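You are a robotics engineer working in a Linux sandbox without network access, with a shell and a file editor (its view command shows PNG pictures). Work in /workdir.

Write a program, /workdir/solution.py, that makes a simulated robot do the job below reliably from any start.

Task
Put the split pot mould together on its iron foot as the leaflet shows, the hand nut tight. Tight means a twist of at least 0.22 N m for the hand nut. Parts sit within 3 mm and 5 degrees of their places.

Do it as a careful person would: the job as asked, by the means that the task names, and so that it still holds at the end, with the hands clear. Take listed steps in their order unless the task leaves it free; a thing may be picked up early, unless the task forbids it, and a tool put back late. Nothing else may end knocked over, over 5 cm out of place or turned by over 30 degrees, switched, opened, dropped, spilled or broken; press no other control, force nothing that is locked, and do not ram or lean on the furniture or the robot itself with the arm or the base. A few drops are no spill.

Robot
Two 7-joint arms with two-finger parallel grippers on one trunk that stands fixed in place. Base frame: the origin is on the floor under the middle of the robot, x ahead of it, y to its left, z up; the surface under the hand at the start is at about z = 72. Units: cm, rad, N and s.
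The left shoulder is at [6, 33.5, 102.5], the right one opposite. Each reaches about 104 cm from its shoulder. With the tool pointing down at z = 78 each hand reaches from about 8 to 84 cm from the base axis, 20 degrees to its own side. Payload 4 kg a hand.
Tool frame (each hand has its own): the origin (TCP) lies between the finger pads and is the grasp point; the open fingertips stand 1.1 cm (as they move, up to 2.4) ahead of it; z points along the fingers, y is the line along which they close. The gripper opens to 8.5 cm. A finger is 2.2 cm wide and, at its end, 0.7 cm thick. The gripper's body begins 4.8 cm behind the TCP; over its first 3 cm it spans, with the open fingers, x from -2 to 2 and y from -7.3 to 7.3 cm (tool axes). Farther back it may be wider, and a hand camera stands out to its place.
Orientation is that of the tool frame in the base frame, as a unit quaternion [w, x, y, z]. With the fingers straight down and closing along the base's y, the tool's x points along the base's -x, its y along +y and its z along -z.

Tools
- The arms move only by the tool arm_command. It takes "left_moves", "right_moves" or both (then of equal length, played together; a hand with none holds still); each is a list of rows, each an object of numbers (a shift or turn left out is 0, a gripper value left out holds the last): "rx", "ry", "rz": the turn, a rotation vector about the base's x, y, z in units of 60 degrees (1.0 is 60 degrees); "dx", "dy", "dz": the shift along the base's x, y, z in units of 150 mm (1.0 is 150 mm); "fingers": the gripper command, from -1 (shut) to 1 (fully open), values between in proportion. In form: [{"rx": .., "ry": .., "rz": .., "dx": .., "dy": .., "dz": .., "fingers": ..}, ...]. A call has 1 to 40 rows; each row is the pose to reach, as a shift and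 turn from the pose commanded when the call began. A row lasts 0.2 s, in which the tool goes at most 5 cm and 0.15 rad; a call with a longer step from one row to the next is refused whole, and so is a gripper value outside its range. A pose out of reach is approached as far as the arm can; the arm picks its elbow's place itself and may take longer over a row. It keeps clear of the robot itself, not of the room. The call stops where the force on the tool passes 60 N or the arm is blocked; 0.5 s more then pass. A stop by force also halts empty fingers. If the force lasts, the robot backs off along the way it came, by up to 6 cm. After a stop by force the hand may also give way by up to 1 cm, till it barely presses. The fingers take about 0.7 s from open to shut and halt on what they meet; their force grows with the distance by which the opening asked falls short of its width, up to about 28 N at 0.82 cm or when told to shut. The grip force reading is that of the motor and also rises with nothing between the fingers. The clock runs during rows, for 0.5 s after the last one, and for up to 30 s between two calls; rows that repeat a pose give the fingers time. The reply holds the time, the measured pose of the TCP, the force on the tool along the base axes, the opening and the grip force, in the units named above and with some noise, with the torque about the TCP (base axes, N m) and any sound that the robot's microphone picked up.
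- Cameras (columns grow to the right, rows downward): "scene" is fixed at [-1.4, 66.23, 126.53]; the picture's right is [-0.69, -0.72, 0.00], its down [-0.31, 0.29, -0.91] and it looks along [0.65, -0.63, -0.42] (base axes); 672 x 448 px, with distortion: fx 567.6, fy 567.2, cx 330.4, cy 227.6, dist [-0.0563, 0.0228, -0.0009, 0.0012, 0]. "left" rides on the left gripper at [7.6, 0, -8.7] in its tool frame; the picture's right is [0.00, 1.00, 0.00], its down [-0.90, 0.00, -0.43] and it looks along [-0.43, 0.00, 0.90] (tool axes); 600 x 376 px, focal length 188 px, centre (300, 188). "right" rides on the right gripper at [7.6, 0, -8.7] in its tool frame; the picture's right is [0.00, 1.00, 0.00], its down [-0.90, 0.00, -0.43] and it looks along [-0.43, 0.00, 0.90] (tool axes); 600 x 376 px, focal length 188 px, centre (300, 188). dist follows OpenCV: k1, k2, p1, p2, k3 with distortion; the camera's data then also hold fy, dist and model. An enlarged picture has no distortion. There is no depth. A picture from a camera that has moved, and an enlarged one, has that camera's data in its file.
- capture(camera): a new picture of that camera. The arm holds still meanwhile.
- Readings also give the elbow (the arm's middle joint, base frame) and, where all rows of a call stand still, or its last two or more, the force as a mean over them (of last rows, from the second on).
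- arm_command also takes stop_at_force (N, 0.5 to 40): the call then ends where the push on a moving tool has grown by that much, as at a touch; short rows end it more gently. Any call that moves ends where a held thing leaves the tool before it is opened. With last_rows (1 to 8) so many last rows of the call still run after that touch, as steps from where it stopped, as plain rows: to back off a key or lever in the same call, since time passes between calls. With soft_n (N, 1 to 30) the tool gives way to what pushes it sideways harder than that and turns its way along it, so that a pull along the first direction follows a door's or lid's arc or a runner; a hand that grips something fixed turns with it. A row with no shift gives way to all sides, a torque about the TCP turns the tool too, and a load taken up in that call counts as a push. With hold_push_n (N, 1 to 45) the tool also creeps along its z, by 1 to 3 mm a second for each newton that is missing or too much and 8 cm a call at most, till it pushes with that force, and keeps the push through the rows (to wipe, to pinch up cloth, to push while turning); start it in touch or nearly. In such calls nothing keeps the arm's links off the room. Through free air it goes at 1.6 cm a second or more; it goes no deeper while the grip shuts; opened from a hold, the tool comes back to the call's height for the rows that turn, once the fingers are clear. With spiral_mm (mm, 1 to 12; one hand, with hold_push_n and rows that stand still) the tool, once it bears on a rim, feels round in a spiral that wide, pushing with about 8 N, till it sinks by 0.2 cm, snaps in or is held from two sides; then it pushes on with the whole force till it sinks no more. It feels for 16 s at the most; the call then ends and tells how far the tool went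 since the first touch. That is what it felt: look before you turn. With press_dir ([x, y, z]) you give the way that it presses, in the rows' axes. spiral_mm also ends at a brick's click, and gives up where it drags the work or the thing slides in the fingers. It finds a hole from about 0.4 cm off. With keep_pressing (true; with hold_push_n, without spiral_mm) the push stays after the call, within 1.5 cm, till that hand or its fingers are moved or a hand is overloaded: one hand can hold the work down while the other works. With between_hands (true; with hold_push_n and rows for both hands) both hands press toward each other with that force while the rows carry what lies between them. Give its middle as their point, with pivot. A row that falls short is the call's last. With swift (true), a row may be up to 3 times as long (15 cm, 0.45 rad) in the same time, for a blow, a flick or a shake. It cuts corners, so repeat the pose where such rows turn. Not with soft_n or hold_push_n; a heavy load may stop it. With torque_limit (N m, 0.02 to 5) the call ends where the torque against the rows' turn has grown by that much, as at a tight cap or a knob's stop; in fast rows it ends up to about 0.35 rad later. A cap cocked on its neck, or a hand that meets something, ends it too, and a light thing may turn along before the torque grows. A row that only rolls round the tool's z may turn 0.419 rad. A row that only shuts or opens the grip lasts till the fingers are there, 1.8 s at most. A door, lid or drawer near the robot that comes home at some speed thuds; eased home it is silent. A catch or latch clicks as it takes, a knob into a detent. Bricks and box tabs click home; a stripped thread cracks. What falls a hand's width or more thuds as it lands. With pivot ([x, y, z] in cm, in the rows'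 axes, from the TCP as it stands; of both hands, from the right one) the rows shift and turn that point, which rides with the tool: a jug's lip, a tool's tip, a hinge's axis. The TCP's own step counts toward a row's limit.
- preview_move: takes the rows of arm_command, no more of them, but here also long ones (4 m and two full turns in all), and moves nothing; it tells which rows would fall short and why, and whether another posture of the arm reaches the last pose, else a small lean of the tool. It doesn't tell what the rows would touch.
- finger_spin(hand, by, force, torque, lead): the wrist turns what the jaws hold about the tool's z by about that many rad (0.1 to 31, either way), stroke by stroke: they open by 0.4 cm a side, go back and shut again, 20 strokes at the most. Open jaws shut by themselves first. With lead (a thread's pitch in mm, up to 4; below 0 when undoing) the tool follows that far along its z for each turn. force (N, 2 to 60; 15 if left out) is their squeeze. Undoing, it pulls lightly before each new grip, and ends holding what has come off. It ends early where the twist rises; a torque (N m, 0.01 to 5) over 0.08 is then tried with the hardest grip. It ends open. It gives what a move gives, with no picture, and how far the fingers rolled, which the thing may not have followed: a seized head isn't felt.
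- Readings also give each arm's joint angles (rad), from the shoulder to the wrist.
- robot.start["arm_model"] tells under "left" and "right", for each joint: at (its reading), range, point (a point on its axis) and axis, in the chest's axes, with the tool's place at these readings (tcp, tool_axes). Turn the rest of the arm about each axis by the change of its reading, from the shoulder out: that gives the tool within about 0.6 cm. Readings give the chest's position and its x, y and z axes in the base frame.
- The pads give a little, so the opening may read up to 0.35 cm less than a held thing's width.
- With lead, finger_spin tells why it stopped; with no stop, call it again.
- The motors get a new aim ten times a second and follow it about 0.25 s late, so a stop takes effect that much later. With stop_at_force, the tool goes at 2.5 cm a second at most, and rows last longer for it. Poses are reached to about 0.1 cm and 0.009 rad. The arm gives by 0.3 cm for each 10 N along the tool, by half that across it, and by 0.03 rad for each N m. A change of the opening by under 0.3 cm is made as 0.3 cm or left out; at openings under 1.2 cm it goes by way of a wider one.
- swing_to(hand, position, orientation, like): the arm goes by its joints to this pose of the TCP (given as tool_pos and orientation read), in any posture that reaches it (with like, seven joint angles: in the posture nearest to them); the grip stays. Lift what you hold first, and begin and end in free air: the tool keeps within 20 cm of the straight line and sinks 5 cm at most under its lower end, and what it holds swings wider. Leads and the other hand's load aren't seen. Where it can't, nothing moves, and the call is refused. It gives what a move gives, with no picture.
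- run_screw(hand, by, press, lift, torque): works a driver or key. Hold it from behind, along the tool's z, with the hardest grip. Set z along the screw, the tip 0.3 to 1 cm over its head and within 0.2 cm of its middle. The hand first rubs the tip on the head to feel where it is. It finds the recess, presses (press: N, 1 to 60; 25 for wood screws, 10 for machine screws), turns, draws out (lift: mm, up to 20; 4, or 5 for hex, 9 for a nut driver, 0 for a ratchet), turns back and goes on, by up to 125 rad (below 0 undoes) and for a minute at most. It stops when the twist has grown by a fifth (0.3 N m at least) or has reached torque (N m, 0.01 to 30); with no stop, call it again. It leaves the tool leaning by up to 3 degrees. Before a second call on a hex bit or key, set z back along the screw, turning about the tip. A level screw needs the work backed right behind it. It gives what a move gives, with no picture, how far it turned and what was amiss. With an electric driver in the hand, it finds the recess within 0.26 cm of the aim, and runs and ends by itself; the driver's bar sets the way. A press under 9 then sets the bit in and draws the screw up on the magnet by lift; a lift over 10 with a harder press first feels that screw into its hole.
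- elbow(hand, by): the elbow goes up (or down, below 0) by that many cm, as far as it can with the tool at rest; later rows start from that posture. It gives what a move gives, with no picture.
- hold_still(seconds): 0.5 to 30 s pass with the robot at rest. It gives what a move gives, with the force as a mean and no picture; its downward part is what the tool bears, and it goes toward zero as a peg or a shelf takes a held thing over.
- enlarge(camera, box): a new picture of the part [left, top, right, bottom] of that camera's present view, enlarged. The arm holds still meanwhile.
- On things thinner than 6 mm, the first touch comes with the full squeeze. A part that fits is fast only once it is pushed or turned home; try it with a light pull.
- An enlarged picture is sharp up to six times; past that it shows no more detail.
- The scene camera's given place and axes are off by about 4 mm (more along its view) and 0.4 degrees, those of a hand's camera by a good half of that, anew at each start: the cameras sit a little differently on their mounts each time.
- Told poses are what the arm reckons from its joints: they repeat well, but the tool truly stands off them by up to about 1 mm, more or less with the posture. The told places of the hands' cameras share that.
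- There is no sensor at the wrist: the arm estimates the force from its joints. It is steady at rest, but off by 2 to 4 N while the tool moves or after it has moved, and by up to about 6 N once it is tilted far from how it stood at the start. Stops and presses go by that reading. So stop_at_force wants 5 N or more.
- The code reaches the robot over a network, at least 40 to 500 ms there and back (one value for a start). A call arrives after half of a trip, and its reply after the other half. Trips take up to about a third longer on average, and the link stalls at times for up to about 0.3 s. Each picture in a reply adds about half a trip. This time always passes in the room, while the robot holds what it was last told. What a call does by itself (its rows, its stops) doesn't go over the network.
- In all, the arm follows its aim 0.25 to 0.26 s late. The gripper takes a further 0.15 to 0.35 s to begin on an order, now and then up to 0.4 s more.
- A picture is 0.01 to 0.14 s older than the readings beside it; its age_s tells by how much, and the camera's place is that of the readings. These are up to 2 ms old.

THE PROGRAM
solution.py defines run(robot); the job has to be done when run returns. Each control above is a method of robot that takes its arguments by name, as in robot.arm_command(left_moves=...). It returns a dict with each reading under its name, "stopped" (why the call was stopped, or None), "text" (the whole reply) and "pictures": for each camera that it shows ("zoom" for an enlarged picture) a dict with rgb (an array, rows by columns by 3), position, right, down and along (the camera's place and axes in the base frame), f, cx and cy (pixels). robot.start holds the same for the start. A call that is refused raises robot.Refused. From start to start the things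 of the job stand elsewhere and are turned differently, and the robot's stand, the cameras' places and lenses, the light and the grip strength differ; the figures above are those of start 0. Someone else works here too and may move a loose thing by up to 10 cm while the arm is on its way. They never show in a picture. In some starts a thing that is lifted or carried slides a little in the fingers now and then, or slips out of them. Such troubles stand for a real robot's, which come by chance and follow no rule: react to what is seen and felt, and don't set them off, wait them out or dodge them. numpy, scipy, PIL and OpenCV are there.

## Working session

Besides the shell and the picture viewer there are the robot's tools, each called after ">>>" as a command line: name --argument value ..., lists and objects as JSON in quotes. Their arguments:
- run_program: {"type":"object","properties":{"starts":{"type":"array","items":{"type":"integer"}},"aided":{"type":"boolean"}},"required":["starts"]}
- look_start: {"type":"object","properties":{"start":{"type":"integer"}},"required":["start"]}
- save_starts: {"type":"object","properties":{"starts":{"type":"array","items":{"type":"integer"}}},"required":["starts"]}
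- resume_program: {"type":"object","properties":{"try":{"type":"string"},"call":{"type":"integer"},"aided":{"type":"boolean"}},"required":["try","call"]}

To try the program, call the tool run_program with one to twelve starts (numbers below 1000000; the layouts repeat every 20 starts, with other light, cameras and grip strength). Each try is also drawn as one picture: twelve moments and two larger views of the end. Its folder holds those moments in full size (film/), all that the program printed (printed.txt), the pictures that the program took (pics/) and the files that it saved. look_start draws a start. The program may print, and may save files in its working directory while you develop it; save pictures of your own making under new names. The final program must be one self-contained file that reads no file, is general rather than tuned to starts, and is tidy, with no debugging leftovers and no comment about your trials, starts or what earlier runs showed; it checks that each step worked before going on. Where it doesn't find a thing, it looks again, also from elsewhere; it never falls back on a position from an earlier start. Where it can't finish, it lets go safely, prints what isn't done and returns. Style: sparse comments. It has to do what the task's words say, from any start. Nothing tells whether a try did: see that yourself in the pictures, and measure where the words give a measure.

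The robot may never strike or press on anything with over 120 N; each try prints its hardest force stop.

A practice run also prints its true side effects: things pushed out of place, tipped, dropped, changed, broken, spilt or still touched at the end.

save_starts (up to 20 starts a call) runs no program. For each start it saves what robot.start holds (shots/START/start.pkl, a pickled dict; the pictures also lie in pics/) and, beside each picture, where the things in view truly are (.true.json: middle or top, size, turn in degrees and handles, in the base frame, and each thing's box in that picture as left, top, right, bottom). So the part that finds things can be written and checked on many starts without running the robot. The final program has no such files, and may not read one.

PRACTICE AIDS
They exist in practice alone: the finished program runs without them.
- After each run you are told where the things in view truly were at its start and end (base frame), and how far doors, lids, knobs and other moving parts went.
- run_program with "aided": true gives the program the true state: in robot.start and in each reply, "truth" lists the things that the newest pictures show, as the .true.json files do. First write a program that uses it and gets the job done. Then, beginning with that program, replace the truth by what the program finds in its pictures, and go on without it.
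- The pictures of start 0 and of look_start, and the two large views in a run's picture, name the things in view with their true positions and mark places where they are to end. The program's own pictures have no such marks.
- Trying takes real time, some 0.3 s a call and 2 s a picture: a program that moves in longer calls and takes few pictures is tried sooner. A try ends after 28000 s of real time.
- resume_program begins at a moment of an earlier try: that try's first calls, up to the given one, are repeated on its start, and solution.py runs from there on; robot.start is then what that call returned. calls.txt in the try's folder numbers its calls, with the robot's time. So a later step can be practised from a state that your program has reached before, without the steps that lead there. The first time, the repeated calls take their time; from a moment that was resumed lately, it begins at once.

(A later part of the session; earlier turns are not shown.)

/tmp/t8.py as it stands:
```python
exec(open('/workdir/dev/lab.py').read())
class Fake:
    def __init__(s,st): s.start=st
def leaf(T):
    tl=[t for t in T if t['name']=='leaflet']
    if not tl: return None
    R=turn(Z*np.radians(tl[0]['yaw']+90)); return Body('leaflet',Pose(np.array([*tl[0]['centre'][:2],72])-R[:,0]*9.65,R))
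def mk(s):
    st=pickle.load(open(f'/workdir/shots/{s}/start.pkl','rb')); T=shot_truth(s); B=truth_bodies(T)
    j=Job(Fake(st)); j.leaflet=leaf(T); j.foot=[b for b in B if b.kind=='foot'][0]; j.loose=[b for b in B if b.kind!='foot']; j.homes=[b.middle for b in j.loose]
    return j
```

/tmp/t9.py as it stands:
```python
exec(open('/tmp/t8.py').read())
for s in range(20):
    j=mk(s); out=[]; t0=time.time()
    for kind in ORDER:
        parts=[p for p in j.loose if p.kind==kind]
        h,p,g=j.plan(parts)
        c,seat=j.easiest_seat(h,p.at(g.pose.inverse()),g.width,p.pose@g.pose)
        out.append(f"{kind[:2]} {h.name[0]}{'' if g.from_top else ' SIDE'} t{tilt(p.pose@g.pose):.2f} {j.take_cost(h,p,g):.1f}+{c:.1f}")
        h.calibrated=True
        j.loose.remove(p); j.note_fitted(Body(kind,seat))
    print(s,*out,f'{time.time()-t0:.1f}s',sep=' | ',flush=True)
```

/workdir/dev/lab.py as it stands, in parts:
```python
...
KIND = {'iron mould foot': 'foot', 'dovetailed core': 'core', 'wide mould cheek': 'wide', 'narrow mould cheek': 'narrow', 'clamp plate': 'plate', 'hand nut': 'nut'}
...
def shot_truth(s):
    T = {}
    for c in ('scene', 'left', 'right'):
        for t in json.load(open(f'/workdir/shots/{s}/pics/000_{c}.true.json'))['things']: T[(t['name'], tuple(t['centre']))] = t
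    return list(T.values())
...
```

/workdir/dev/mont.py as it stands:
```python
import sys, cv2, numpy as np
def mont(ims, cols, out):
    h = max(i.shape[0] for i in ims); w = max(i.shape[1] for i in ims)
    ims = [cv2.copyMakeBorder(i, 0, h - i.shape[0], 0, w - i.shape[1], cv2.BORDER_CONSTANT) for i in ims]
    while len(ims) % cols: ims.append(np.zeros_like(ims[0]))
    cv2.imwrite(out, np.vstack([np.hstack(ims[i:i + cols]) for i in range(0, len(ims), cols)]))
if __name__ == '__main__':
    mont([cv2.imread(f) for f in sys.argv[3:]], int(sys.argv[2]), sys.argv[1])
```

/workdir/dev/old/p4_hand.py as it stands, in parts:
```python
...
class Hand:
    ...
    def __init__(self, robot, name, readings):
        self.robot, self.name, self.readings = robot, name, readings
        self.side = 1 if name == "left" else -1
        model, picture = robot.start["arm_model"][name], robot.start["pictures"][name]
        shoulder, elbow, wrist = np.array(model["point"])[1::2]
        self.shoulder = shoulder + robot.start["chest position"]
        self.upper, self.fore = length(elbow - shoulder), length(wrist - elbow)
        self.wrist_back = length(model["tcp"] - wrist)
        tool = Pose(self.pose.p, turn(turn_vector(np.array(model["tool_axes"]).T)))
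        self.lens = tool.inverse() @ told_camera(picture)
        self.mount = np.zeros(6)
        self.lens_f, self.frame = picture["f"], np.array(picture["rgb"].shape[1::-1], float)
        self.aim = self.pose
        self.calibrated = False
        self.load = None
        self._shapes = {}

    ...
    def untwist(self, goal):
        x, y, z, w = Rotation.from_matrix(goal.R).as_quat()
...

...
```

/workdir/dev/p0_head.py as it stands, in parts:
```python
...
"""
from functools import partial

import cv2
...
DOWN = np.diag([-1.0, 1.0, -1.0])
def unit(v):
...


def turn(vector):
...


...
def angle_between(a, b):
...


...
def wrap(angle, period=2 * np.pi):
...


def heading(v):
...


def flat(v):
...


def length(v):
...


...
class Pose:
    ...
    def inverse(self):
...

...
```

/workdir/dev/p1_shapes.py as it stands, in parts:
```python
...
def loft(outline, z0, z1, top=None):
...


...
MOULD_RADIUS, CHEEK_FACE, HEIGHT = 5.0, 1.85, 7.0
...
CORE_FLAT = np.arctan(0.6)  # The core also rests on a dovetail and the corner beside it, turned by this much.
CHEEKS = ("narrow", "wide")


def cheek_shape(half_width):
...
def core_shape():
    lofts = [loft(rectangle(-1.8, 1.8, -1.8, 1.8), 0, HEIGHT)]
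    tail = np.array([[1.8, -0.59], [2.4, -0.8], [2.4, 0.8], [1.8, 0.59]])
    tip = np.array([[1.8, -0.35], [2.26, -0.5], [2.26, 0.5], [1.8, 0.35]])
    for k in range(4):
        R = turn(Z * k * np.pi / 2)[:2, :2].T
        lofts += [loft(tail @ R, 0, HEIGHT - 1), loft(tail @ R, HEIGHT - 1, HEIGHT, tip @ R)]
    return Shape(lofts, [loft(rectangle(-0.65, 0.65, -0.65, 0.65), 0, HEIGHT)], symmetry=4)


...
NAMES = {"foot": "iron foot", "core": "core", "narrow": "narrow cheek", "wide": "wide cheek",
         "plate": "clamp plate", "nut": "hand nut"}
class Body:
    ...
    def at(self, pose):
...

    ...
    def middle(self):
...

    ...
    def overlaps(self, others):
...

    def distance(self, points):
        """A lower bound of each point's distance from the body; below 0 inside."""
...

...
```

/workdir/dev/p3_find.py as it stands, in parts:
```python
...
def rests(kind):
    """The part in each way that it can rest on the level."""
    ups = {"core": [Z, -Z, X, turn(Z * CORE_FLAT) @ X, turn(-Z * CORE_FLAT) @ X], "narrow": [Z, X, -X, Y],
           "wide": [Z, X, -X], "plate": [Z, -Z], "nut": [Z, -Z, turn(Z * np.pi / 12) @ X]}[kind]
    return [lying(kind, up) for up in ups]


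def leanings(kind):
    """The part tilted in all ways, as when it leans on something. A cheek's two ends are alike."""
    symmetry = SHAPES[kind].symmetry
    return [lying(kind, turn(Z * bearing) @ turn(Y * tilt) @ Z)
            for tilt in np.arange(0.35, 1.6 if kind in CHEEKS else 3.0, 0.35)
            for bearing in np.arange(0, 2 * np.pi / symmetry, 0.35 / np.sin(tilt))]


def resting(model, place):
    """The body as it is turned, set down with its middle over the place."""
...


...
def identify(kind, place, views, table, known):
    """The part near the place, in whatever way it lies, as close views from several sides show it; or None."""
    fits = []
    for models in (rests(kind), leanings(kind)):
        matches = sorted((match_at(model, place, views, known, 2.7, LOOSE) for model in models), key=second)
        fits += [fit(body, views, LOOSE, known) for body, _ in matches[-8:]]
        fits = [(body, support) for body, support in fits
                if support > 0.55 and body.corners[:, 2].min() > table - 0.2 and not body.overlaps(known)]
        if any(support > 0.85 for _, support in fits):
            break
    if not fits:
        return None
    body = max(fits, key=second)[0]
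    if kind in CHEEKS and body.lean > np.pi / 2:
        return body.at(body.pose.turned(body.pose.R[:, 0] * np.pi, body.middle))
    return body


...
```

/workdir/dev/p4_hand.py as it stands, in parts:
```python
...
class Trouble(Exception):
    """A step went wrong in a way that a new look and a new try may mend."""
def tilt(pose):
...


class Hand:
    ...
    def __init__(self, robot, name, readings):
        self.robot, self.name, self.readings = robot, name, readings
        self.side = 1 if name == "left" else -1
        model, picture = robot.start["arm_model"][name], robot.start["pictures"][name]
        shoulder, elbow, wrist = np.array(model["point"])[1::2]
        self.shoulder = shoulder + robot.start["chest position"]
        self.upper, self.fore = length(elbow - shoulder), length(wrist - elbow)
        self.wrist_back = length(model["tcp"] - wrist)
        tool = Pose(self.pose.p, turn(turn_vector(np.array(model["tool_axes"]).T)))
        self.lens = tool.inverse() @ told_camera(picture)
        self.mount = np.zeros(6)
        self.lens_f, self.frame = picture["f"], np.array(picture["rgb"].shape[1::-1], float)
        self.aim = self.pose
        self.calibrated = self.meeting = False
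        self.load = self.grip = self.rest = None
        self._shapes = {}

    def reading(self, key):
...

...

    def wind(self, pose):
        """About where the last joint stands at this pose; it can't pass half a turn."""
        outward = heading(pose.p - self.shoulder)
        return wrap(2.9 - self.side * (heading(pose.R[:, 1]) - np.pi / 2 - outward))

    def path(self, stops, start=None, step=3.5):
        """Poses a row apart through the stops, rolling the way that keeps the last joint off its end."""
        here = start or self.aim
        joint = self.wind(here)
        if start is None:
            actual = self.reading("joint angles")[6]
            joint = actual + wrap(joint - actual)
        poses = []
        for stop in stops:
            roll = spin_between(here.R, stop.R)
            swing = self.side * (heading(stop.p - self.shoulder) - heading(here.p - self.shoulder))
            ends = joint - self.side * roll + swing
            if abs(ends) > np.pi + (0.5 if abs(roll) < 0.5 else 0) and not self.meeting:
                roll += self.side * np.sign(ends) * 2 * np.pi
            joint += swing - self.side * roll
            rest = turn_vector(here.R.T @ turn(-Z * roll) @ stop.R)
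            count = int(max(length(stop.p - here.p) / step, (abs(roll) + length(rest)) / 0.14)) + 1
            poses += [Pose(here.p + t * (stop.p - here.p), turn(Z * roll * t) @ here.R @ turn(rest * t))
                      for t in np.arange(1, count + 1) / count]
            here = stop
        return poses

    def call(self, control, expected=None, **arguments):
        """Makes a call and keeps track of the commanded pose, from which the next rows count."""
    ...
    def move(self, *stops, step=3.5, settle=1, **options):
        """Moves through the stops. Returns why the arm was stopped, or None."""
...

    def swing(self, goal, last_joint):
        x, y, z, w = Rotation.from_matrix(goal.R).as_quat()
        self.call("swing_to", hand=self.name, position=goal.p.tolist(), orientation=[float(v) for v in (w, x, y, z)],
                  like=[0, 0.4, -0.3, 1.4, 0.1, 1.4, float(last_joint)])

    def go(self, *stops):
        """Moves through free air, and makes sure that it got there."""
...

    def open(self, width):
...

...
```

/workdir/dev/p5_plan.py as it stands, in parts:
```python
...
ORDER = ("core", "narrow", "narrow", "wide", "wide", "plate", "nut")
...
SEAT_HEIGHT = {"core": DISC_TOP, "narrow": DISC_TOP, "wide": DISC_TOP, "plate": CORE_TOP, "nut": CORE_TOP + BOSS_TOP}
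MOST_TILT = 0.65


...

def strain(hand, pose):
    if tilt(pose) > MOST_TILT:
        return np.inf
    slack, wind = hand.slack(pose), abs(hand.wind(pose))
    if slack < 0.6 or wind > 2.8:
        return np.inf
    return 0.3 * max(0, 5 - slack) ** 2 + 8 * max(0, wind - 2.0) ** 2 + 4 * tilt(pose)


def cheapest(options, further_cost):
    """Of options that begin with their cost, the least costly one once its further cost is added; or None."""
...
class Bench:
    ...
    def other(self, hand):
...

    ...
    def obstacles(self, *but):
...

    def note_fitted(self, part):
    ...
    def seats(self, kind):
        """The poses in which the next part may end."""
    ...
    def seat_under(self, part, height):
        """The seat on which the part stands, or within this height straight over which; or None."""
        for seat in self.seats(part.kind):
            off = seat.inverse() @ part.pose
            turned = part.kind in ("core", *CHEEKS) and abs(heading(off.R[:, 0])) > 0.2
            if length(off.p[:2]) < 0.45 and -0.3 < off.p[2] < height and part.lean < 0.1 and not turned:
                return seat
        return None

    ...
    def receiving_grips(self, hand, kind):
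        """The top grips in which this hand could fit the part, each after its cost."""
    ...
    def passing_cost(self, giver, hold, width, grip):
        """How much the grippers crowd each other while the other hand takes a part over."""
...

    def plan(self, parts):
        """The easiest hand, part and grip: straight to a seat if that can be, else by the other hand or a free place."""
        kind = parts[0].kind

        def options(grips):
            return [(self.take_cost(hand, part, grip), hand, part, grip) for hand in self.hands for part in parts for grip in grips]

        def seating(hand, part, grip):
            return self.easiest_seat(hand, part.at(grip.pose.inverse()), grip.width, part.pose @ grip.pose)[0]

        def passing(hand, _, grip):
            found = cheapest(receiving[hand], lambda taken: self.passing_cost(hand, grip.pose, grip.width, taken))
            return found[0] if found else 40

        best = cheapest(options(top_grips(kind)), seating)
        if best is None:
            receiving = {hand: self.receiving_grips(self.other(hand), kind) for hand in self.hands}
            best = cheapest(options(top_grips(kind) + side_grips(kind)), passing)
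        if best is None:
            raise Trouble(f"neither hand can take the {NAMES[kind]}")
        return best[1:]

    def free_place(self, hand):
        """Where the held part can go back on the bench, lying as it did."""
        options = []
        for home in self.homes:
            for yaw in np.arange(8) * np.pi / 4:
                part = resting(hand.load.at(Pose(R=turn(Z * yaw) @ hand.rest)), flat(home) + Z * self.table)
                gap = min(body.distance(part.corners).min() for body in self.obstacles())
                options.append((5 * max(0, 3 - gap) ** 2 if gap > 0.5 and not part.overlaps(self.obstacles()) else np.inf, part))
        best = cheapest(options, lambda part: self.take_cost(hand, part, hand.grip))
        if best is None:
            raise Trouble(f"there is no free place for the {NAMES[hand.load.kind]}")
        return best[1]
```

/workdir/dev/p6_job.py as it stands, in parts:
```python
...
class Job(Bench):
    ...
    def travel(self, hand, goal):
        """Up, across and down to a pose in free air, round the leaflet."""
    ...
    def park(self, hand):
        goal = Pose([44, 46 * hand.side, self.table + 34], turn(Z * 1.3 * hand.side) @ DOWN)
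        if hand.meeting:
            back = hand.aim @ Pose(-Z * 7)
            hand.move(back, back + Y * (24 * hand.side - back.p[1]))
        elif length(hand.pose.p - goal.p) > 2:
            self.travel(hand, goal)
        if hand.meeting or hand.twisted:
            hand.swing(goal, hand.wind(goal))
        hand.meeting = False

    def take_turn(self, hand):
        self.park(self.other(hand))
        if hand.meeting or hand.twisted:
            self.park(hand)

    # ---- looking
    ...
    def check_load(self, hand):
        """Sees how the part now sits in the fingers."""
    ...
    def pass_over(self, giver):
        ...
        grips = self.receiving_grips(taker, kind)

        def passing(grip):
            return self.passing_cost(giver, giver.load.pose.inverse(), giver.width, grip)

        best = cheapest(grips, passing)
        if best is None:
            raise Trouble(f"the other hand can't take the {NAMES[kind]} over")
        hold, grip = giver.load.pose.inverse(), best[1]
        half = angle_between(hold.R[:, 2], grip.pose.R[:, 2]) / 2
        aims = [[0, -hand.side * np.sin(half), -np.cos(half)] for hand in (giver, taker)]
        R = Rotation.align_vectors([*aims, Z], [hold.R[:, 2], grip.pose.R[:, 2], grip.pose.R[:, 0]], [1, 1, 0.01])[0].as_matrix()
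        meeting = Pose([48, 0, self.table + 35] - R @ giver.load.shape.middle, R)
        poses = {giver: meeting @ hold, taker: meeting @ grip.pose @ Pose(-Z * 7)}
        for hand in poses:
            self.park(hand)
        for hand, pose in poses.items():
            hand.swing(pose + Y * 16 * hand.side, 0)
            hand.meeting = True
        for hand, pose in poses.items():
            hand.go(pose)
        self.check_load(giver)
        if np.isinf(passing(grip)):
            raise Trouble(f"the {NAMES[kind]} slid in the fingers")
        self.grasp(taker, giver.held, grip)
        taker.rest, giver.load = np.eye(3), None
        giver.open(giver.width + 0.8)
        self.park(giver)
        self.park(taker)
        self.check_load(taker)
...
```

```bash
cd /workdir && cat > /tmp/j3.py <<'E'
exec(open('/workdir/dev/lab.py').read())
for s in range(20):
    T=shot_truth(s)
    print(s,[(t['name'],np.round(t.get('centre',[0,0])[:2]).tolist(),t.get('foot_top_z',[0,0])[1]) for t in T if t['name'] not in KIND], 'foot',[np.round(t['centre'][:2]).tolist() for t in T if t['name']=='iron mould foot'])
E
python /tmp/j3.py
```

```text
0 [('trigger of the sprayer', [71.0, -40.0], 0), ('spray head of the water sprayer', [71.0, -42.0], 93.4), ('blank plywood tag', [53.0, 34.0], 72.2)] foot [[46.0, 3.0]]
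1 [('blank plywood tag', [50.0, 30.0], 72.2), ('trigger of the sprayer', [66.0, -45.0], 0), ('leaflet', [77.0, 13.0], 98.5), ('spray head of the water sprayer', [66.0, -47.0], 93.4)] foot [[44.0, -4.0]]
2 [('trigger of the sprayer', [61.0, -40.0], 0), ('blank plywood tag', [43.0, 34.0], 72.2), ('sanding block', [67.0, -14.0], 75.0), ('spray head of the water sprayer', [61.0, -42.0], 93.4), ('leaflet', [69.0, 17.0], 98.5), ('small bristle brush', [62.0, -30.0], 75.4), ('rubber stamp', [39.0, 49.0], 79.8), ('water sprayer', [60.0, -44.0], 87.6)] foot [[48.0, 4.0]]
3 [('blank plywood tag', [58.0, 29.0], 72.2), ('rubber stamp', [54.0, 44.0], 79.8)] foot [[55.0, -3.0]]
4 [('trigger of the sprayer', [61.0, -35.0], 0), ('spray head of the water sprayer', [61.0, -37.0], 93.4), ('water sprayer', [60.0, -39.0], 87.6), ('small bristle brush', [62.0, -25.0], 75.4), ('blank plywood tag', [43.0, 39.0], 72.2), ('leaflet', [75.0, 21.0], 98.5)] foot [[46.0, -2.0]]
5 [('blank plywood tag', [43.0, 39.0], 72.2), ('leaflet', [73.0, 20.0], 98.5), ('rubber stamp', [39.0, 54.0], 79.8), ('trigger of the sprayer', [61.0, -35.0], 0), ('spray head of the water sprayer', [61.0, -37.0], 93.4), ('sanding block', [67.0, -9.0], 75.0), ('small bristle brush', [62.0, -25.0], 75.4)] foot [[46.0, 5.0]]
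6 [('blank plywood tag', [58.0, 39.0], 72.2), ('trigger of the sprayer', [76.0, -35.0], 0), ('rubber stamp', [54.0, 54.0], 79.8)] foot [[63.0, 6.0]]
7 [('trigger of the sprayer', [61.0, -35.0], 0), ('spray head of the water sprayer', [61.0, -37.0], 93.4), ('leaflet', [74.0, 22.0], 98.5), ('blank plywood tag', [43.0, 39.0], 72.2), ('small bristle brush', [62.0, -25.0], 75.4), ('water sprayer', [60.0, -39.0], 87.6), ('sanding block', [67.0, -9.0], 75.0), ('rubber stamp', [39.0, 54.0], 79.8)] foot [[55.0, -12.0]]
8 [('trigger of the sprayer', [71.0, -45.0], 0), ('spray head of the water sprayer', [71.0, -47.0], 93.4), ('small bristle brush', [72.0, -35.0], 75.4), ('water sprayer', [70.0, -49.0], 87.6), ('sanding block', [77.0, -19.0], 75.0), ('blank plywood tag', [53.0, 29.0], 72.2)] foot [[49.0, -2.0]]
9 [('trigger of the sprayer', [61.0, -50.0], 0), ('spray head of the water sprayer', [61.0, -52.0], 93.4), ('small bristle brush', [62.0, -40.0], 75.4), ('water sprayer', [60.0, -54.0], 87.6), ('blank plywood tag', [43.0, 24.0], 72.2), ('sanding block', [67.0, -24.0], 75.0), ('leaflet', [74.0, 6.0], 98.5)] foot [[49.0, -12.0]]
10 [('trigger of the sprayer', [76.0, -30.0], 0), ('blank plywood tag', [58.0, 44.0], 72.2), ('spray head of the water sprayer', [76.0, -32.0], 93.4)] foot [[64.0, 8.0]]
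11 [('blank plywood tag', [53.0, 29.0], 72.2), ('spray head of the water sprayer', [71.0, -47.0], 93.4), ('rubber stamp', [49.0, 44.0], 79.8), ('leaflet', [85.0, 11.0], 98.5), ('small bristle brush', [72.0, -35.0], 75.4), ('water sprayer', [70.0, -49.0], 87.6), ('sanding block', [77.0, -19.0], 75.0)] foot [[57.0, -10.0]]
12 [('trigger of the sprayer', [71.0, -50.0], 0), ('spray head of the water sprayer', [71.0, -52.0], 93.4), ('blank plywood tag', [53.0, 24.0], 72.2), ('rubber stamp', [49.0, 39.0], 79.8), ('small bristle brush', [72.0, -40.0], 75.4), ('water sprayer', [70.0, -54.0], 87.6), ('sanding block', [77.0, -24.0], 75.0)] foot [[55.0, -8.0]]
13 [('sanding block', [67.0, -14.0], 75.0), ('trigger of the sprayer', [61.0, -40.0], 0), ('spray head of the water sprayer', [61.0, -42.0], 93.4), ('blank plywood tag', [43.0, 34.0], 72.2), ('small bristle brush', [62.0, -30.0], 75.4), ('leaflet', [74.0, 17.0], 98.5), ('rubber stamp', [39.0, 49.0], 79.8), ('water sprayer', [60.0, -44.0], 87.6)] foot [[38.0, 2.0]]
14 [('trigger of the sprayer', [71.0, -40.0], 0), ('spray head of the water sprayer', [71.0, -42.0], 93.4), ('small bristle brush', [72.0, -30.0], 75.4), ('water sprayer', [70.0, -44.0], 87.6), ('blank plywood tag', [53.0, 34.0], 72.2), ('sanding block', [77.0, -14.0], 75.0)] foot [[58.0, -1.0]]
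15 [('trigger of the sprayer', [66.0, -40.0], 0), ('spray head of the water sprayer', [66.0, -42.0], 93.4), ('blank plywood tag', [48.0, 34.0], 72.2), ('sanding block', [72.0, -14.0], 75.0), ('small bristle brush', [67.0, -30.0], 75.4)] foot [[52.0, -2.0]]
16 [('blank plywood tag', [50.0, 43.0], 72.2), ('trigger of the sprayer', [71.0, -35.0], 0), ('spray head of the water sprayer', [71.0, -37.0], 93.4), ('rubber stamp', [49.0, 54.0], 79.8), ('leaflet', [84.0, 20.0], 98.5)] foot [[44.0, -2.0]]
17 [('trigger of the sprayer', [61.0, -40.0], 0), ('spray head of the water sprayer', [61.0, -42.0], 93.4), ('blank plywood tag', [43.0, 34.0], 72.2), ('leaflet', [72.0, 16.0], 98.5), ('small bristle brush', [62.0, -30.0], 75.4)] foot [[49.0, 3.0]]
18 [('trigger of the sprayer', [71.0, -45.0], 0), ('spray head of the water sprayer', [71.0, -47.0], 93.4), ('small bristle brush', [72.0, -35.0], 75.4), ('sanding block', [77.0, -19.0], 75.0), ('water sprayer', [70.0, -49.0], 87.6), ('blank plywood tag', [53.0, 29.0], 72.2)] foot [[47.0, -8.0]]
19 [('trigger of the sprayer', [66.0, -40.0], 0), ('spray head of the water sprayer', [66.0, -42.0], 93.4), ('small bristle brush', [67.0, -30.0], 75.4), ('sanding block', [72.0, -14.0], 75.0), ('water sprayer', [66.0, -44.0], 87.6), ('blank plywood tag', [48.0, 34.0], 72.2)] foot [[47.0, 0.0]]
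```

```bash
cd /workdir/dev && mkdir -p old2 && cp p*.py old2/ && python - <<'E'
import re
def sub(f, a, b):
    s=open(f).read()
    assert s.count(a)==1, (f, a, s.count(a))
    open(f,'w').write(s.replace(a,b))
# symmetric core
sub('p1_shapes.py','''        lofts += [loft(tail @ R, 0, HEIGHT - 1), loft(tail @ R, HEIGHT - 1, HEIGHT, tip @ R)]
''','''        lofts += [loft(tip @ R, 0, 1, tail @ R), loft(tail @ R, 1, HEIGHT - 1), loft(tail @ R, HEIGHT - 1, HEIGHT, tip @ R)]
''')
sub('p1_shapes.py','''CHEEKS = ("narrow", "wide")
''','''CHEEKS = ("narrow", "wide")
BLOCKS = ("core", *CHEEKS)  # Their two ends are alike.
''')
sub('p3_find.py','"core": [Z, -Z, X,','"core": [Z, X,')
sub('p3_find.py',''' as when it leans on something. A cheek's two ends are alike."""''',''' as when it leans on something."""''')
sub('p3_find.py','1.6 if kind in CHEEKS else','1.6 if kind in BLOCKS else')
sub('p3_find.py','if kind in CHEEKS and body.lean','if kind in BLOCKS and body.lean')
sub('p5_plan.py','part.kind in ("core", *CHEEKS) and','part.kind in BLOCKS and')
# wrist model
sub('p4_hand.py','''    def wind(self, pose):
        """About where the last joint stands at this pose; it can't pass half a turn."""
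        outward = heading(pose.p - self.shoulder)
        return wrap(2.9 - self.side * (heading(pose.R[:, 1]) - np.pi / 2 - outward))
''','''    def forearm(self, pose):
        """The forearm's direction in the tool's axes, with the elbow up."""
        wrist = pose.p - self.wrist_back * pose.R[:, 2] - self.shoulder
        along = (self.upper ** 2 - self.fore ** 2 + wrist @ wrist) / (2 * length(wrist))
        up = unit(Z - wrist * wrist[2] / (wrist @ wrist))
        elbow = along * unit(wrist) + np.sqrt(max(self.upper ** 2 - along ** 2, 0)) * up
        return pose.R.T @ unit(wrist - elbow)

    def wind(self, pose):
        """About how far the last joint is wound at this pose; it can't pass half a turn."""
        return wrap(-self.side * heading(self.forearm(pose)) - 0.24)

    def straightened(self, pose, place):
        """The pose at this place with the fingers down and the last joint as at the given pose."""
        down = Pose(place, DOWN)
        return down.turned(Z * self.side * (self.wind(down) - self.wind(pose)))
''')
sub('p4_hand.py','''            ends = joint - self.side * roll + swing
            if abs(ends) > np.pi + (0.5 if abs(roll) < 0.5 else 0) and not self.meeting:
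                roll += self.side * np.sign(ends) * 2 * np.pi
            joint += swing - self.side * roll
''','''            joint += swing - self.side * roll
            joint += wrap(self.wind(stop) - joint)
            if abs(joint) > np.pi + (0.5 if abs(roll) < 0.5 else 0) and not self.way_back:
                roll += self.side * np.sign(joint) * 2 * np.pi
                joint = wrap(joint)
''')
sub('p4_hand.py','''        self.calibrated = self.meeting = False
        self.load = self.grip = self.rest = None
''','''        self.calibrated = False
        self.load = self.grip = self.rest = self.way_back = None
''')
sub('p4_hand.py','''    def swing(self, goal, last_joint):
        x, y, z, w = Rotation.from_matrix(goal.R).as_quat()
        self.call("swing_to", hand=self.name, position=goal.p.tolist(), orientation=[float(v) for v in (w, x, y, z)],
                  like=[0, 0.4, -0.3, 1.4, 0.1, 1.4, float(last_joint)])
''','''    def untwist(self):
        with suppress(self.robot.Refused):
            self.call("swing_to", hand=self.name, position=self.pose.p.tolist(), orientation=self.reading("orientation"),
                      like=[0, 0.4, -0.3, 1.4, 0.1, 1.4, float(self.wind(self.pose))])
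''')
sub('p0_head.py','from functools import partial\n','from contextlib import suppress\nfrom functools import partial\nfrom itertools import combinations_with_replacement, product\n')
sub('p5_plan.py','''def strain(hand, pose):
    if tilt(pose) > MOST_TILT:
        return np.inf
    slack, wind = hand.slack(pose), abs(hand.wind(pose))
    if slack < 0.6 or wind > 2.8:
        return np.inf
''','''def strain(hand, pose, most_tilt=0.65):
    if tilt(pose) > most_tilt:
        return np.inf
    slack, wind = hand.slack(pose), abs(hand.wind(pose))
    if slack < 0.6 or wind > 2.8 or angle_between(hand.forearm(pose), Z) > 1.85:
        return np.inf
''')
sub('p5_plan.py','MOST_TILT = 0.65\n','STAND_OFF = Pose(-Z * 10)\n')
sub('p5_plan.py','''    def plan(self, parts):''','''    def meeting(self, giver, grip):
        """The poses in which the two hands, both leaning inward, pass a part from one to the other."""
        taker, hold = self.other(giver), giver.load.pose.inverse()
        half = angle_between(hold.R[:, 2], grip.pose.R[:, 2]) / 2
        aims = [[0, -hand.side * np.sin(half), -np.cos(half)] for hand in (giver, taker)]
        R = Rotation.align_vectors([*aims, Z], [hold.R[:, 2], grip.pose.R[:, 2], X], [1, 1, 0.01])[0].as_matrix()
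        options = []
        for pitch, spin in product(np.arange(24) * np.pi / 12, (0, -0.3, 0.3)):
            turned = turn(Z * spin) @ turn(Y * pitch) @ R
            part = Pose([44, 0, self.table + 28] - turned @ giver.load.shape.middle, turned)
            poses = {giver: part @ hold, taker: part @ grip.pose}
            cost = sum(strain(hand, pose @ back, 1.7) for hand, pose in poses.items() for back in (Pose(), STAND_OFF))
            options.append((cost + abs(spin), poses))
        cost, poses = min(options, key=first)
        if np.isinf(cost):
            raise Trouble(f"the hands can't meet with the {NAMES[giver.load.kind]}")
        return poses

    def plan(self, parts):''')
sub('p5_plan.py','''        for home in self.homes:
            for yaw in np.arange(8) * np.pi / 4:
                part = resting(hand.load.at(Pose(R=turn(Z * yaw) @ hand.rest)), flat(home) + Z * self.table)
                gap = min(body.distance(part.corners).min() for body in self.obstacles())
                options.append((5 * max(0, 3 - gap) ** 2 if gap > 0.5 and not part.overlaps(self.obstacles()) else np.inf, part))
''','''        for (a, b), yaw in product(combinations_with_replacement(self.homes, 2), np.arange(8) * np.pi / 4):
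            part = resting(hand.load.at(Pose(R=turn(Z * yaw) @ hand.rest)), flat(a + b) / 2 + Z * self.table)
            gap = min(body.distance(part.corners).min() for body in self.obstacles())
            if gap > 0.5 and not part.overlaps(self.obstacles()):
                options.append((5 * max(0, 3 - gap) ** 2 + 0.3 * length(a - b), part))
''')
sub('p5_plan.py','''"""Where the held part can go back on the bench, lying as it did."""''','''"""Where the held part can go back on the bench, lying as it did: at or between the parts' first places."""''')
sub('p6_job.py','''        if hand.meeting:
            back = hand.aim @ Pose(-Z * 7)
            hand.move(back, back + Y * (24 * hand.side - back.p[1]))
        elif length(hand.pose.p - goal.p) > 2:
            self.travel(hand, goal)
        if hand.meeting or hand.twisted:
            hand.swing(goal, hand.wind(goal))
        hand.meeting = False

    def take_turn(self, hand):
        self.park(self.other(hand))
        if hand.meeting or hand.twisted:
            self.park(hand)
''','''        if hand.way_back:
            hand.move(*hand.way_back)
            hand.way_back = None
        if length(hand.pose.p - goal.p) > 2:
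            self.travel(hand, goal)
        if hand.twisted:
            hand.untwist()

    def take_turn(self, hand):
        self.park(self.other(hand))
        if hand.twisted:
            self.park(hand)
''')
a=open('p6_job.py').read()
i=a.index('        hold, grip = giver.load.pose.inverse(), best[1]'); j=a.index('        self.check_load(giver)')
a=a[:i]+'''        grip = best[1]
        poses = self.meeting(giver, grip)
        self.take_turn(giver)
        for hand, pose in poses.items():
            near = pose @ STAND_OFF
            aside = hand.straightened(near, [44, 28 * hand.side, self.table + 30])
            self.travel(hand, aside)
            hand.way_back = near, aside
            hand.go(near, pose if hand is giver else near)
'''+a[j:]
open('p6_job.py','w').write(a)
sub('p6_job.py','            if hand.meeting:\n','            if hand.way_back:\n')
E
grep -n "meeting" p*.py; python - <<'E'
import pickle
st=pickle.load(open('/workdir/shots/0/start.pkl','rb')); print(type(st['left_orientation']), st['left_orientation'])
E
```

```text
p5_plan.py:211:    def meeting(self, giver, grip):
p6_job.py:238:        poses = self.meeting(giver, grip)
<class 'list'> [0.002, 0.0, 1.0, 0.0]
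```

```bash
cd /workdir && cat > /tmp/t11.py <<'E'
exec(open('/tmp/t8.py').read())
rng=np.random.default_rng(1)
for s in (0,4,9,13):
    j=mk(s)
    for h in j.hands: h.calibrated=True
    for n,kind in enumerate(ORDER):
        p0=[p for p in j.loose if p.kind==kind][0]
        if n in (0,1,3,5,6):
          out=[]
          for m in rests(kind)[1:]+[leanings(kind)[rng.integers(len(leanings(kind)))]]:
            for _ in range(50):
                p=resting(m.at(Pose(R=turn(Z*rng.uniform(0,6.28))@m.pose.R)),flat(p0.middle)+Z*72+flat(rng.normal(0,3,3)))
                if min(min(o.distance(p.corners).min(),p.distance(o.corners).min()) for o in j.obstacles(p0))>0.1 and p.middle[0]>31: break
            j.loose[j.loose.index(p0)]=p; t0=time.time()
            try:
                h,_,g=j.plan([p])
                b=cheapest(j.receiving_grips(j.other(h),kind),lambda t:j.passing_cost(h,g.pose,g.width,t))
                txt=f"up{np.round(m.pose.R[2],1)} {h.name[0]}{'T' if g.from_top else ''} t{tilt(p.pose@g.pose):.2f} "
                if b and not g.from_top:
                    h.load=p.at(g.pose.inverse()); h.grip=g
                    try:
                        poses=j.meeting(h,b[1])
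                        for hh,pose in poses.items():
                            near=pose@STAND_OFF; aside=hh.straightened(near,[44,28*hh.side,102]); hh.way_back=1
                            P=hh.path([near,pose],aside); hh.way_back=None
                            w=[hh.wind(q) for q in P]; bend=[angle_between(hh.forearm(q),Z) for q in P]
                            txt+=f"[{tilt(pose):.1f} w{min(w):.1f}..{max(w):.1f} b{min(bend):.1f}..{max(bend):.1f} s{min(hh.slack(q) for q in P):.0f}]"
                    except Trouble as e: txt+='NOMEET'
                    t1=time.time(); h.rest=p.pose.R; j.loose.remove(p)
                    try: j.free_place(h); txt+=f" fp{time.time()-t1:.1f}"
                    except Trouble: txt+=' NOPLACE'
                    j.loose.append(p); h.load=None
                elif not g.from_top: txt+='NOPASS'
                out.append(txt)
            except Trouble as e: out.append(f"up{np.round(m.pose.R[2],1)} NONE {p.middle.round()}")
            j.loose[j.loose.index(p)]=p0
          print(s,kind,*out,sep=' | ',flush=True)
        j.loose.remove(p0); j.note_fitted(Body(kind,j.seats(kind)[0]))
E
python /tmp/t11.py & python /tmp/t9.py > /tmp/t9.out; wait; cut -c1-260 /tmp/t9.out
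```

```text
0 | core | up[1. 0. 0.] r t0.00 NOMEET fp0.1 | up[ 0.9  0.5 -0. ] r t0.00 [0.8 w1.6..1.7 b0.9..1.3 s10][0.8 w2.1..2.2 b1.0..1.3 s9] fp0.1 | up[ 0.9 -0.5 -0. ] r t0.26 [0.8 w1.4..1.6 b0.9..1.3 s9][0.8 w-2.1..-2.0 b1.0..1.3 s9] fp0.1 | up[0.8 0.3 0.5] r t0.65 NOMEET fp0.1
0 | narrow | up[1. 0. 0.] l t0.00 [0.8 w1.6..1.7 b0.9..1.3 s10][0.8 w1.6..1.7 b1.0..1.3 s9] fp0.5 | up[-1.  0.  0.] NONE [66.  6. 74.] | up[0. 1. 0.] l t0.26 [0.7 w-1.7..-1.6 b0.9..1.3 s9][0.7 w-0.2..-0.1 b1.0..1.3 s8] fp0.1 | up[-0.9 -0.1  0.5] l t0.07 [0.7 w-1.7..-1.6 b0.9..1.3 s9][0.6 w-1.8..-1.7 b1.0..1.3 s8] fp0.1
0 | wide | up[1. 0. 0.] r t0.00 [0.8 w0.2..0.4 b0.9..1.3 s8][0.8 w-0.0..0.1 b1.0..1.4 s9] fp0.7 | up[-1.  0.  0.] r t0.00 [0.8 w0.2..0.4 b0.9..1.3 s8][0.8 w-0.0..0.1 b1.0..1.4 s9] fp0.1 | up[-0.8 -0.4  0.5] r t0.52 NOMEET fp0.1
0 | plate | up[ 0.  0. -1.] l t0.00 [1.6 w-0.2..0.3 b1.3..1.7 s11][1.6 w1.4..1.9 b1.3..1.7 s11] fp0.2 | up[ 0.6  0.  -0.8] l t0.09 [1.2 w1.7..2.0 b1.3..1.5 s11][1.2 w0.1..0.4 b1.3..1.6 s11] fp0.2
0 | nut | up[ 0.  0. -1.] l t0.00 [1.6 w1.4..1.9 b1.3..1.7 s11][1.6 w-0.2..0.3 b1.3..1.7 s11] fp0.1 | up[1.  0.3 0. ] l t0.00 [0.8 w-1.6..-1.5 b1.0..1.3 s9][0.8 w-0.0..0.1 b1.0..1.3 s9] fp0.1 | up[ 0.6  0.  -0.8] l t0.20 [1.2 w-1.2..-0.9 b1.2..1.5 s10][1.2 w0.4..0.7 b1.2..1.5 s10] fp0.1
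4 | core | up[1. 0. 0.] r t0.00 [0.8 w-1.6..-1.5 b0.9..1.3 s10][0.8 w-0.0..0.1 b1.0..1.3 s9] fp0.1 | up[ 0.9  0.5 -0. ] r t0.00 [0.8 w-1.6..-1.4 b0.9..1.3 s10][0.8 w0.5..0.6 b1.0..1.3 s9] fp0.1 | up[ 0.9 -0.5 -0. ] r t0.00 NOPASS | up[0.6 0.  0.8] lT t0.45 
4 | narrow | up[1. 0. 0.] r t0.00 [0.8 w1.6..1.7 b0.9..1.3 s10][0.8 w1.6..1.7 b1.0..1.3 s9] fp0.5 | up[-1.  0.  0.] r t0.00 [0.8 w-1.5..-1.4 b0.9..1.3 s10][0.8 w-1.6..-1.5 b1.0..1.3 s9] fp0.1 | up[0. 1. 0.] r t0.00 [0.9 w1.2..1.3 b1.3..1.6 s11][0.9 w2.7..2.8 b1.3..1.7 s11] fp0.1 | up[-0.2  1.   0.2] r t0.27 [0.9 w-1.9..-1.8 b1.3..1.6 s11][0.9 w2.7..2.8 b1.3..1.7 s11] fp0.1
4 | wide | up[1. 0. 0.] l t0.00 [0.9 w2.5..2.6 b1.3..1.6 s11][0.9 w2.7..2.8 b1.3..1.7 s11] fp0.1 | up[-1.  0.  0.] l t0.00 [0.9 w2.5..2.6 b1.3..1.6 s11][0.9 w2.7..2.8 b1.3..1.7 s11] fp0.1 | up[ 0.3 -0.1  0.9] lT t0.35 
4 | plate | up[ 0.  0. -1.] l t0.00 [1.6 w0.6..1.1 b1.3..1.7 s11][1.6 w-1.0..-0.5 b1.3..1.7 s11] fp0.2 | up[ 0.6  0.  -0.8] l t0.09 [1.2 w-1.2..-0.8 b1.2..1.5 s10][1.2 w0.4..0.7 b1.2..1.5 s11] fp0.2
4 | nut | up[ 0.  0. -1.] l t0.00 [1.6 w-0.2..0.3 b1.3..1.7 s11][1.6 w1.4..1.9 b1.3..1.7 s11] fp1.3 | up[1.  0.3 0. ] l t0.00 [0.8 w1.5..1.7 b1.0..1.3 s9][0.8 w-0.0..0.1 b1.0..1.3 s9] fp0.2 | up[ 1.   0.  -0.2] l t0.27 [0.9 w-1.2..-0.9 b0.9..1.3 s5][0.9 w-2.7..-2.4 b0.9..1.3 s6] fp0.1
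9 | core | up[1. 0. 0.] r t0.00 [0.8 w1.6..1.8 b0.9..1.3 s9][0.8 w-1.6..-1.5 b1.0..1.3 s9] fp0.1 | up[ 0.9  0.5 -0. ] r t0.00 [0.8 w1.6..1.8 b1.0..1.3 s9][0.8 w-1.1..-0.9 b1.0..1.3 s9] fp0.1 | up[ 0.9 -0.5 -0. ] r t0.00 [0.8 w1.5..1.6 b1.3..1.7 s11][0.8 w2.2..2.4 b0.9..1.3 s8] fp0.1 | up[0.7 0.6 0.2] r t0.24 [0.8 w1.6..1.8 b1.0..1.3 s9][0.8 w-1.1..-0.9 b1.0..1.3 s9] fp0.1
9 | narrow | up[1. 0. 0.] r t0.00 [0.8 w1.6..1.8 b0.9..1.3 s9][0.8 w-1.6..-1.5 b1.0..1.3 s9] fp0.5 | up[-1.  0.  0.] r t0.00 [0.8 w1.6..1.8 b1.0..1.3 s9][0.8 w1.5..1.7 b1.0..1.3 s9] fp0.1 | up[0. 1. 0.] r t0.00 [0.8 w-1.6..-1.5 b1.0..1.3 s9][0.8 w-0.0..0.1 b1.0..1.4 s9] fp0.1 | up[0.9 0.  0.5] r t0.00 [0.6 w-1.7..-1.6 b0.9..1.3 s8][0.7 w1.4..1.4 b1.0..1.3 s8] fp0.1
9 | wide | up[1. 0. 0.] l t0.00 NOMEET fp0.1 | up[-1.  0.  0.] l t0.00 [0.9 w2.5..2.6 b1.3..1.6 s11][0.9 w-0.4..-0.3 b1.3..1.7 s10] fp0.1 | up[0.3 0.  0.9] lT t0.35 
9 | plate | up[ 0.  0. -1.] l t0.00 [1.6 w0.6..1.1 b1.3..1.7 s11][1.6 w-0.9..-0.4 b1.3..1.7 s10] fp0.2 | up[ 0.3  0.  -0.9] r t0.08 [1.6 w-2.5..-1.9 b1.3..1.7 s8][1.6 w-0.9..-0.3 b1.3..1.7 s8] fp0.2
9 | nut | up[ 0.  0. -1.] l t0.00 [1.6 w1.4..1.9 b1.3..1.7 s11][1.6 w-0.2..0.3 b1.3..1.7 s10] fp1.4 | up[1.  0.3 0. ] l t0.00 [0.8 w1.5..1.7 b1.0..1.3 s9][0.8 w-0.0..0.1 b1.0..1.3 s9] fp0.1 | up[0.6 0.  0.8] l t0.20 NOPASS
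13 | core | up[1. 0. 0.] r t0.00 NOMEET fp0.1 | up[ 0.9  0.5 -0. ] r t0.00 [0.8 w1.6..1.7 b0.9..1.3 s9][0.8 w2.1..2.2 b1.0..1.3 s9] fp0.1 | up[ 0.9 -0.5 -0. ] r t0.00 [0.8 w-1.6..-1.6 b1.3..1.7 s11][0.8 w2.2..2.4 b1.0..1.3 s8] fp0.1 | up[0.2 0.3 0.9] rT t0.35 
13 | narrow | up[1. 0. 0.] r t0.00 [0.8 w1.6..1.7 b0.9..1.3 s9][0.8 w-1.6..-1.5 b1.0..1.4 s9] fp0.1 | up[-1.  0.  0.] r t0.00 NOPASS | up[0. 1. 0.] r t0.00 [0.8 w1.6..1.7 b0.9..1.3 s9][0.8 w-0.0..0.1 b1.0..1.4 s10] fp0.1 | up[0.6 0.  0.8] lT t0.45 
13 | wide | up[1. 0. 0.] l t0.00 [0.8 w0.2..0.4 b0.9..1.3 s8][0.8 w-0.0..0.1 b1.0..1.4 s9] fp0.7 | up[-1.  0.  0.] l t0.00 [0.8 w0.2..0.4 b0.9..1.3 s8][0.8 w-0.0..0.1 b1.0..1.4 s9] fp0.1 | up[0.8 0.3 0.5] l t0.53 NOMEET fp0.1
13 | plate | up[ 0.  0. -1.] l t0.00 [1.6 w0.6..1.1 b1.3..1.7 s11][1.6 w-0.9..-0.5 b1.3..1.7 s11] fp0.2 | up[0.6 0.  0.8] rT t0.45 
13 | nut | up[ 0.  0. -1.] l t0.00 [1.6 w1.4..1.9 b1.3..1.7 s11][1.6 w-0.2..0.3 b1.3..1.7 s11] fp0.2 | up[1.  0.3 0. ] l t0.00 [0.8 w1.5..1.7 b1.0..1.3 s9][0.8 w-0.0..0.1 b1.0..1.3 s9] fp0.2 | up[0.3 0.  0.9] lT t0.35 
0 | co r t0.00 1.5+0.1 | na r t0.00 0.3+0.1 | na l t0.00 1.6+0.2 | wi l t0.00 0.5+0.2 | wi r t0.25 1.8+1.1 | pl l t0.00 0.3+0.0 | nu l t0.00 0.2+0.0 | 3.1s
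1 | co r t0.00 1.3+0.0 | na r t0.00 0.3+0.0 | na r t0.00 0.5+0.2 | wi r t0.00 0.6+0.1 | wi l t0.00 1.2+0.3 | pl l t0.00 0.5+0.0 | nu l t0.00 0.4+0.0 | 5.0s
2 | co r t0.00 1.4+0.0 | na r t0.00 0.4+0.0 | na r t0.00 0.4+0.1 | wi l t0.00 1.1+0.1 | wi l t0.00 0.4+0.7 | pl l t0.00 0.3+0.0 | nu l t0.00 0.2+0.0 | 4.3s
3 | co r t0.00 1.3+0.0 | na r t0.00 0.3+0.1 | na r t0.25 1.5+1.0 | wi l t0.00 1.3+0.0 | wi l t0.00 0.6+0.2 | pl l t0.00 0.4+0.0 | nu l t0.00 0.2+0.0 | 4.2s
4 | co r t0.00 1.5+0.1 | na r t0.00 0.4+0.0 | na r t0.00 0.7+0.3 | wi r t0.00 1.0+0.0 | wi l t0.00 1.1+0.0 | pl l t0.00 0.4+0.0 | nu l t0.00 0.1+0.0 | 3.0s
5 | co r t0.00 1.6+0.1 | na r t0.00 0.5+0.1 | na r t0.00 0.5+0.6 | wi l t0.00 1.1+0.2 | wi l t0.00 0.4+0.1 | pl l t0.00 0.2+0.0 | nu l t0.00 0.1+0.0 | 4.2s
6 | co r t0.25 2.3+1.1 | na l t0.00 1.8+0.1 | na r t0.25 2.0+2.7 | wi l t0.00 0.1+0.1 | wi l t0.00 3.2+0.2 | pl l t0.00 0.3+0.0 | nu l t0.00 0.1+0.0 | 4.4s
7 | co r t0.00 1.8+0.1 | na r t0.00 0.4+0.0 | na r t0.00 0.7+1.2 | wi l t0.00 1.1+0.3 | wi l t0.00 0.4+2.4 | pl l t0.00 0.2+0.0 | nu r t0.00 0.7+0.0 | 3.5s
8 | co r t0.00 1.1+0.1 | na r t0.00 0.3+0.1 | na r t0.00 0.4+0.1 | wi r t0.00 0.6+0.1 | wi l t0.00 1.3+0.7 | pl l t0.00 0.4+0.0 | nu l t0.00 0.4+0.0 | 3.7s
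9 | co r t0.00 1.5+0.1 | na r t0.00 0.1+0.0 | na r t0.00 0.1+0.1 | wi r t0.00 0.8+0.1 | wi l t0.00 1.3+0.0 | pl l t0.00 0.6+0.0 | nu l t0.00 0.3+0.0 | 3.2s
10 | co l t0.00 1.3+0.1 | na l t0.00 0.7+0.1 | na r t0.25 5.4+2.2 | wi l t0.00 0.1+0.1 | wi l t0.00 0.2+1.3 | pl l t0.00 0.1+0.0 | nu l t0.00 0.0+0.0 | 2.6s
11 | co r t0.00 1.2+0.0 | na r t0.00 0.8+0.0 | na l t0.00 1.6+0.3 | wi l t0.00 0.5+0.0 | wi l t0.25 1.2+1.1 | pl l t0.00 0.4+0.1 | nu r t0.00 0.5+0.0 | 4.4s
12 | co r t0.00 1.5+0.0 | na r t0.00 0.1+0.1 | na r t0.00 0.3+0.3 | wi r t0.00 1.0+0.0 | wi l t0.00 1.5+0.2 | pl l t0.00 0.5+0.0 | nu r t0.00 1.3+0.0 | 5.7s
13 | co r t0.00 1.4+0.1 | na r t0.00 0.3+0.1 | na r t0.00 0.6+0.0 | wi l t0.00 1.2+0.1 | wi l t0.00 0.4+0.1 | pl l t0.00 0.3+0.0 | nu l t0.00 0.5+0.0 | 4.4s
14 | co r t0.00 1.4+0.0 | na r t0.00 0.4+0.0 | na r t0.00 2.1+0.0 | wi l t0.00 1.2+0.2 | wi l t0.25 1.3+1.8 | pl l t0.00 0.6+0.0 | nu l t0.00 0.2+0.0 | 3.1s
15 | co r t0.00 1.2+0.1 | na r t0.00 0.3+0.0 | na r t0.00 0.4+1.6 | wi r t0.00 0.9+0.0 | wi l t0.00 1.2+0.8 | pl l t0.00 0.4+0.0 | nu r t0.00 0.7+0.0 | 5.1s
16 | co l t0.00 1.2+0.1 | na l t0.00 0.7+0.1 | na l t0.00 4.1+0.1 | wi l t0.00 0.0+0.1 | wi l t0.00 0.3+0.2 | pl l t0.00 0.3+0.0 | nu l t0.00 0.0+0.0 | 2.5s
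17 | co r t0.00 1.4+0.0 | na r t0.00 0.2+0.0 | na r t0.00 0.7+0.3 | wi r t0.00 0.8+0.2 | wi l t0.00 1.1+0.0 | pl l t0.00 0.4+0.0 | nu l t0.00 0.3+0.0 | 3.7s
18 | co l t0.00 1.6+0.0 | na r t0.00 1.1+0.1 | na r t0.00 0.4+0.0 | wi l t0.00 0.3+0.1 | wi l t0.00 0.5+0.2 | pl l t0.00 0.5+0.0 | nu l t0.00 0.3+0.0 | 2.9s
19 | co l t0.00 1.5+0.0 | na l t0.00 1.0+0.0 | na r t0.00 1.2+0.1 | wi l t0.00 0.1+0.1 | wi l t0.00 0.4+0.2 | pl l t0.00 0.3+0.0 | nu l t0.00 0.1+0.0 | 2.7s
```

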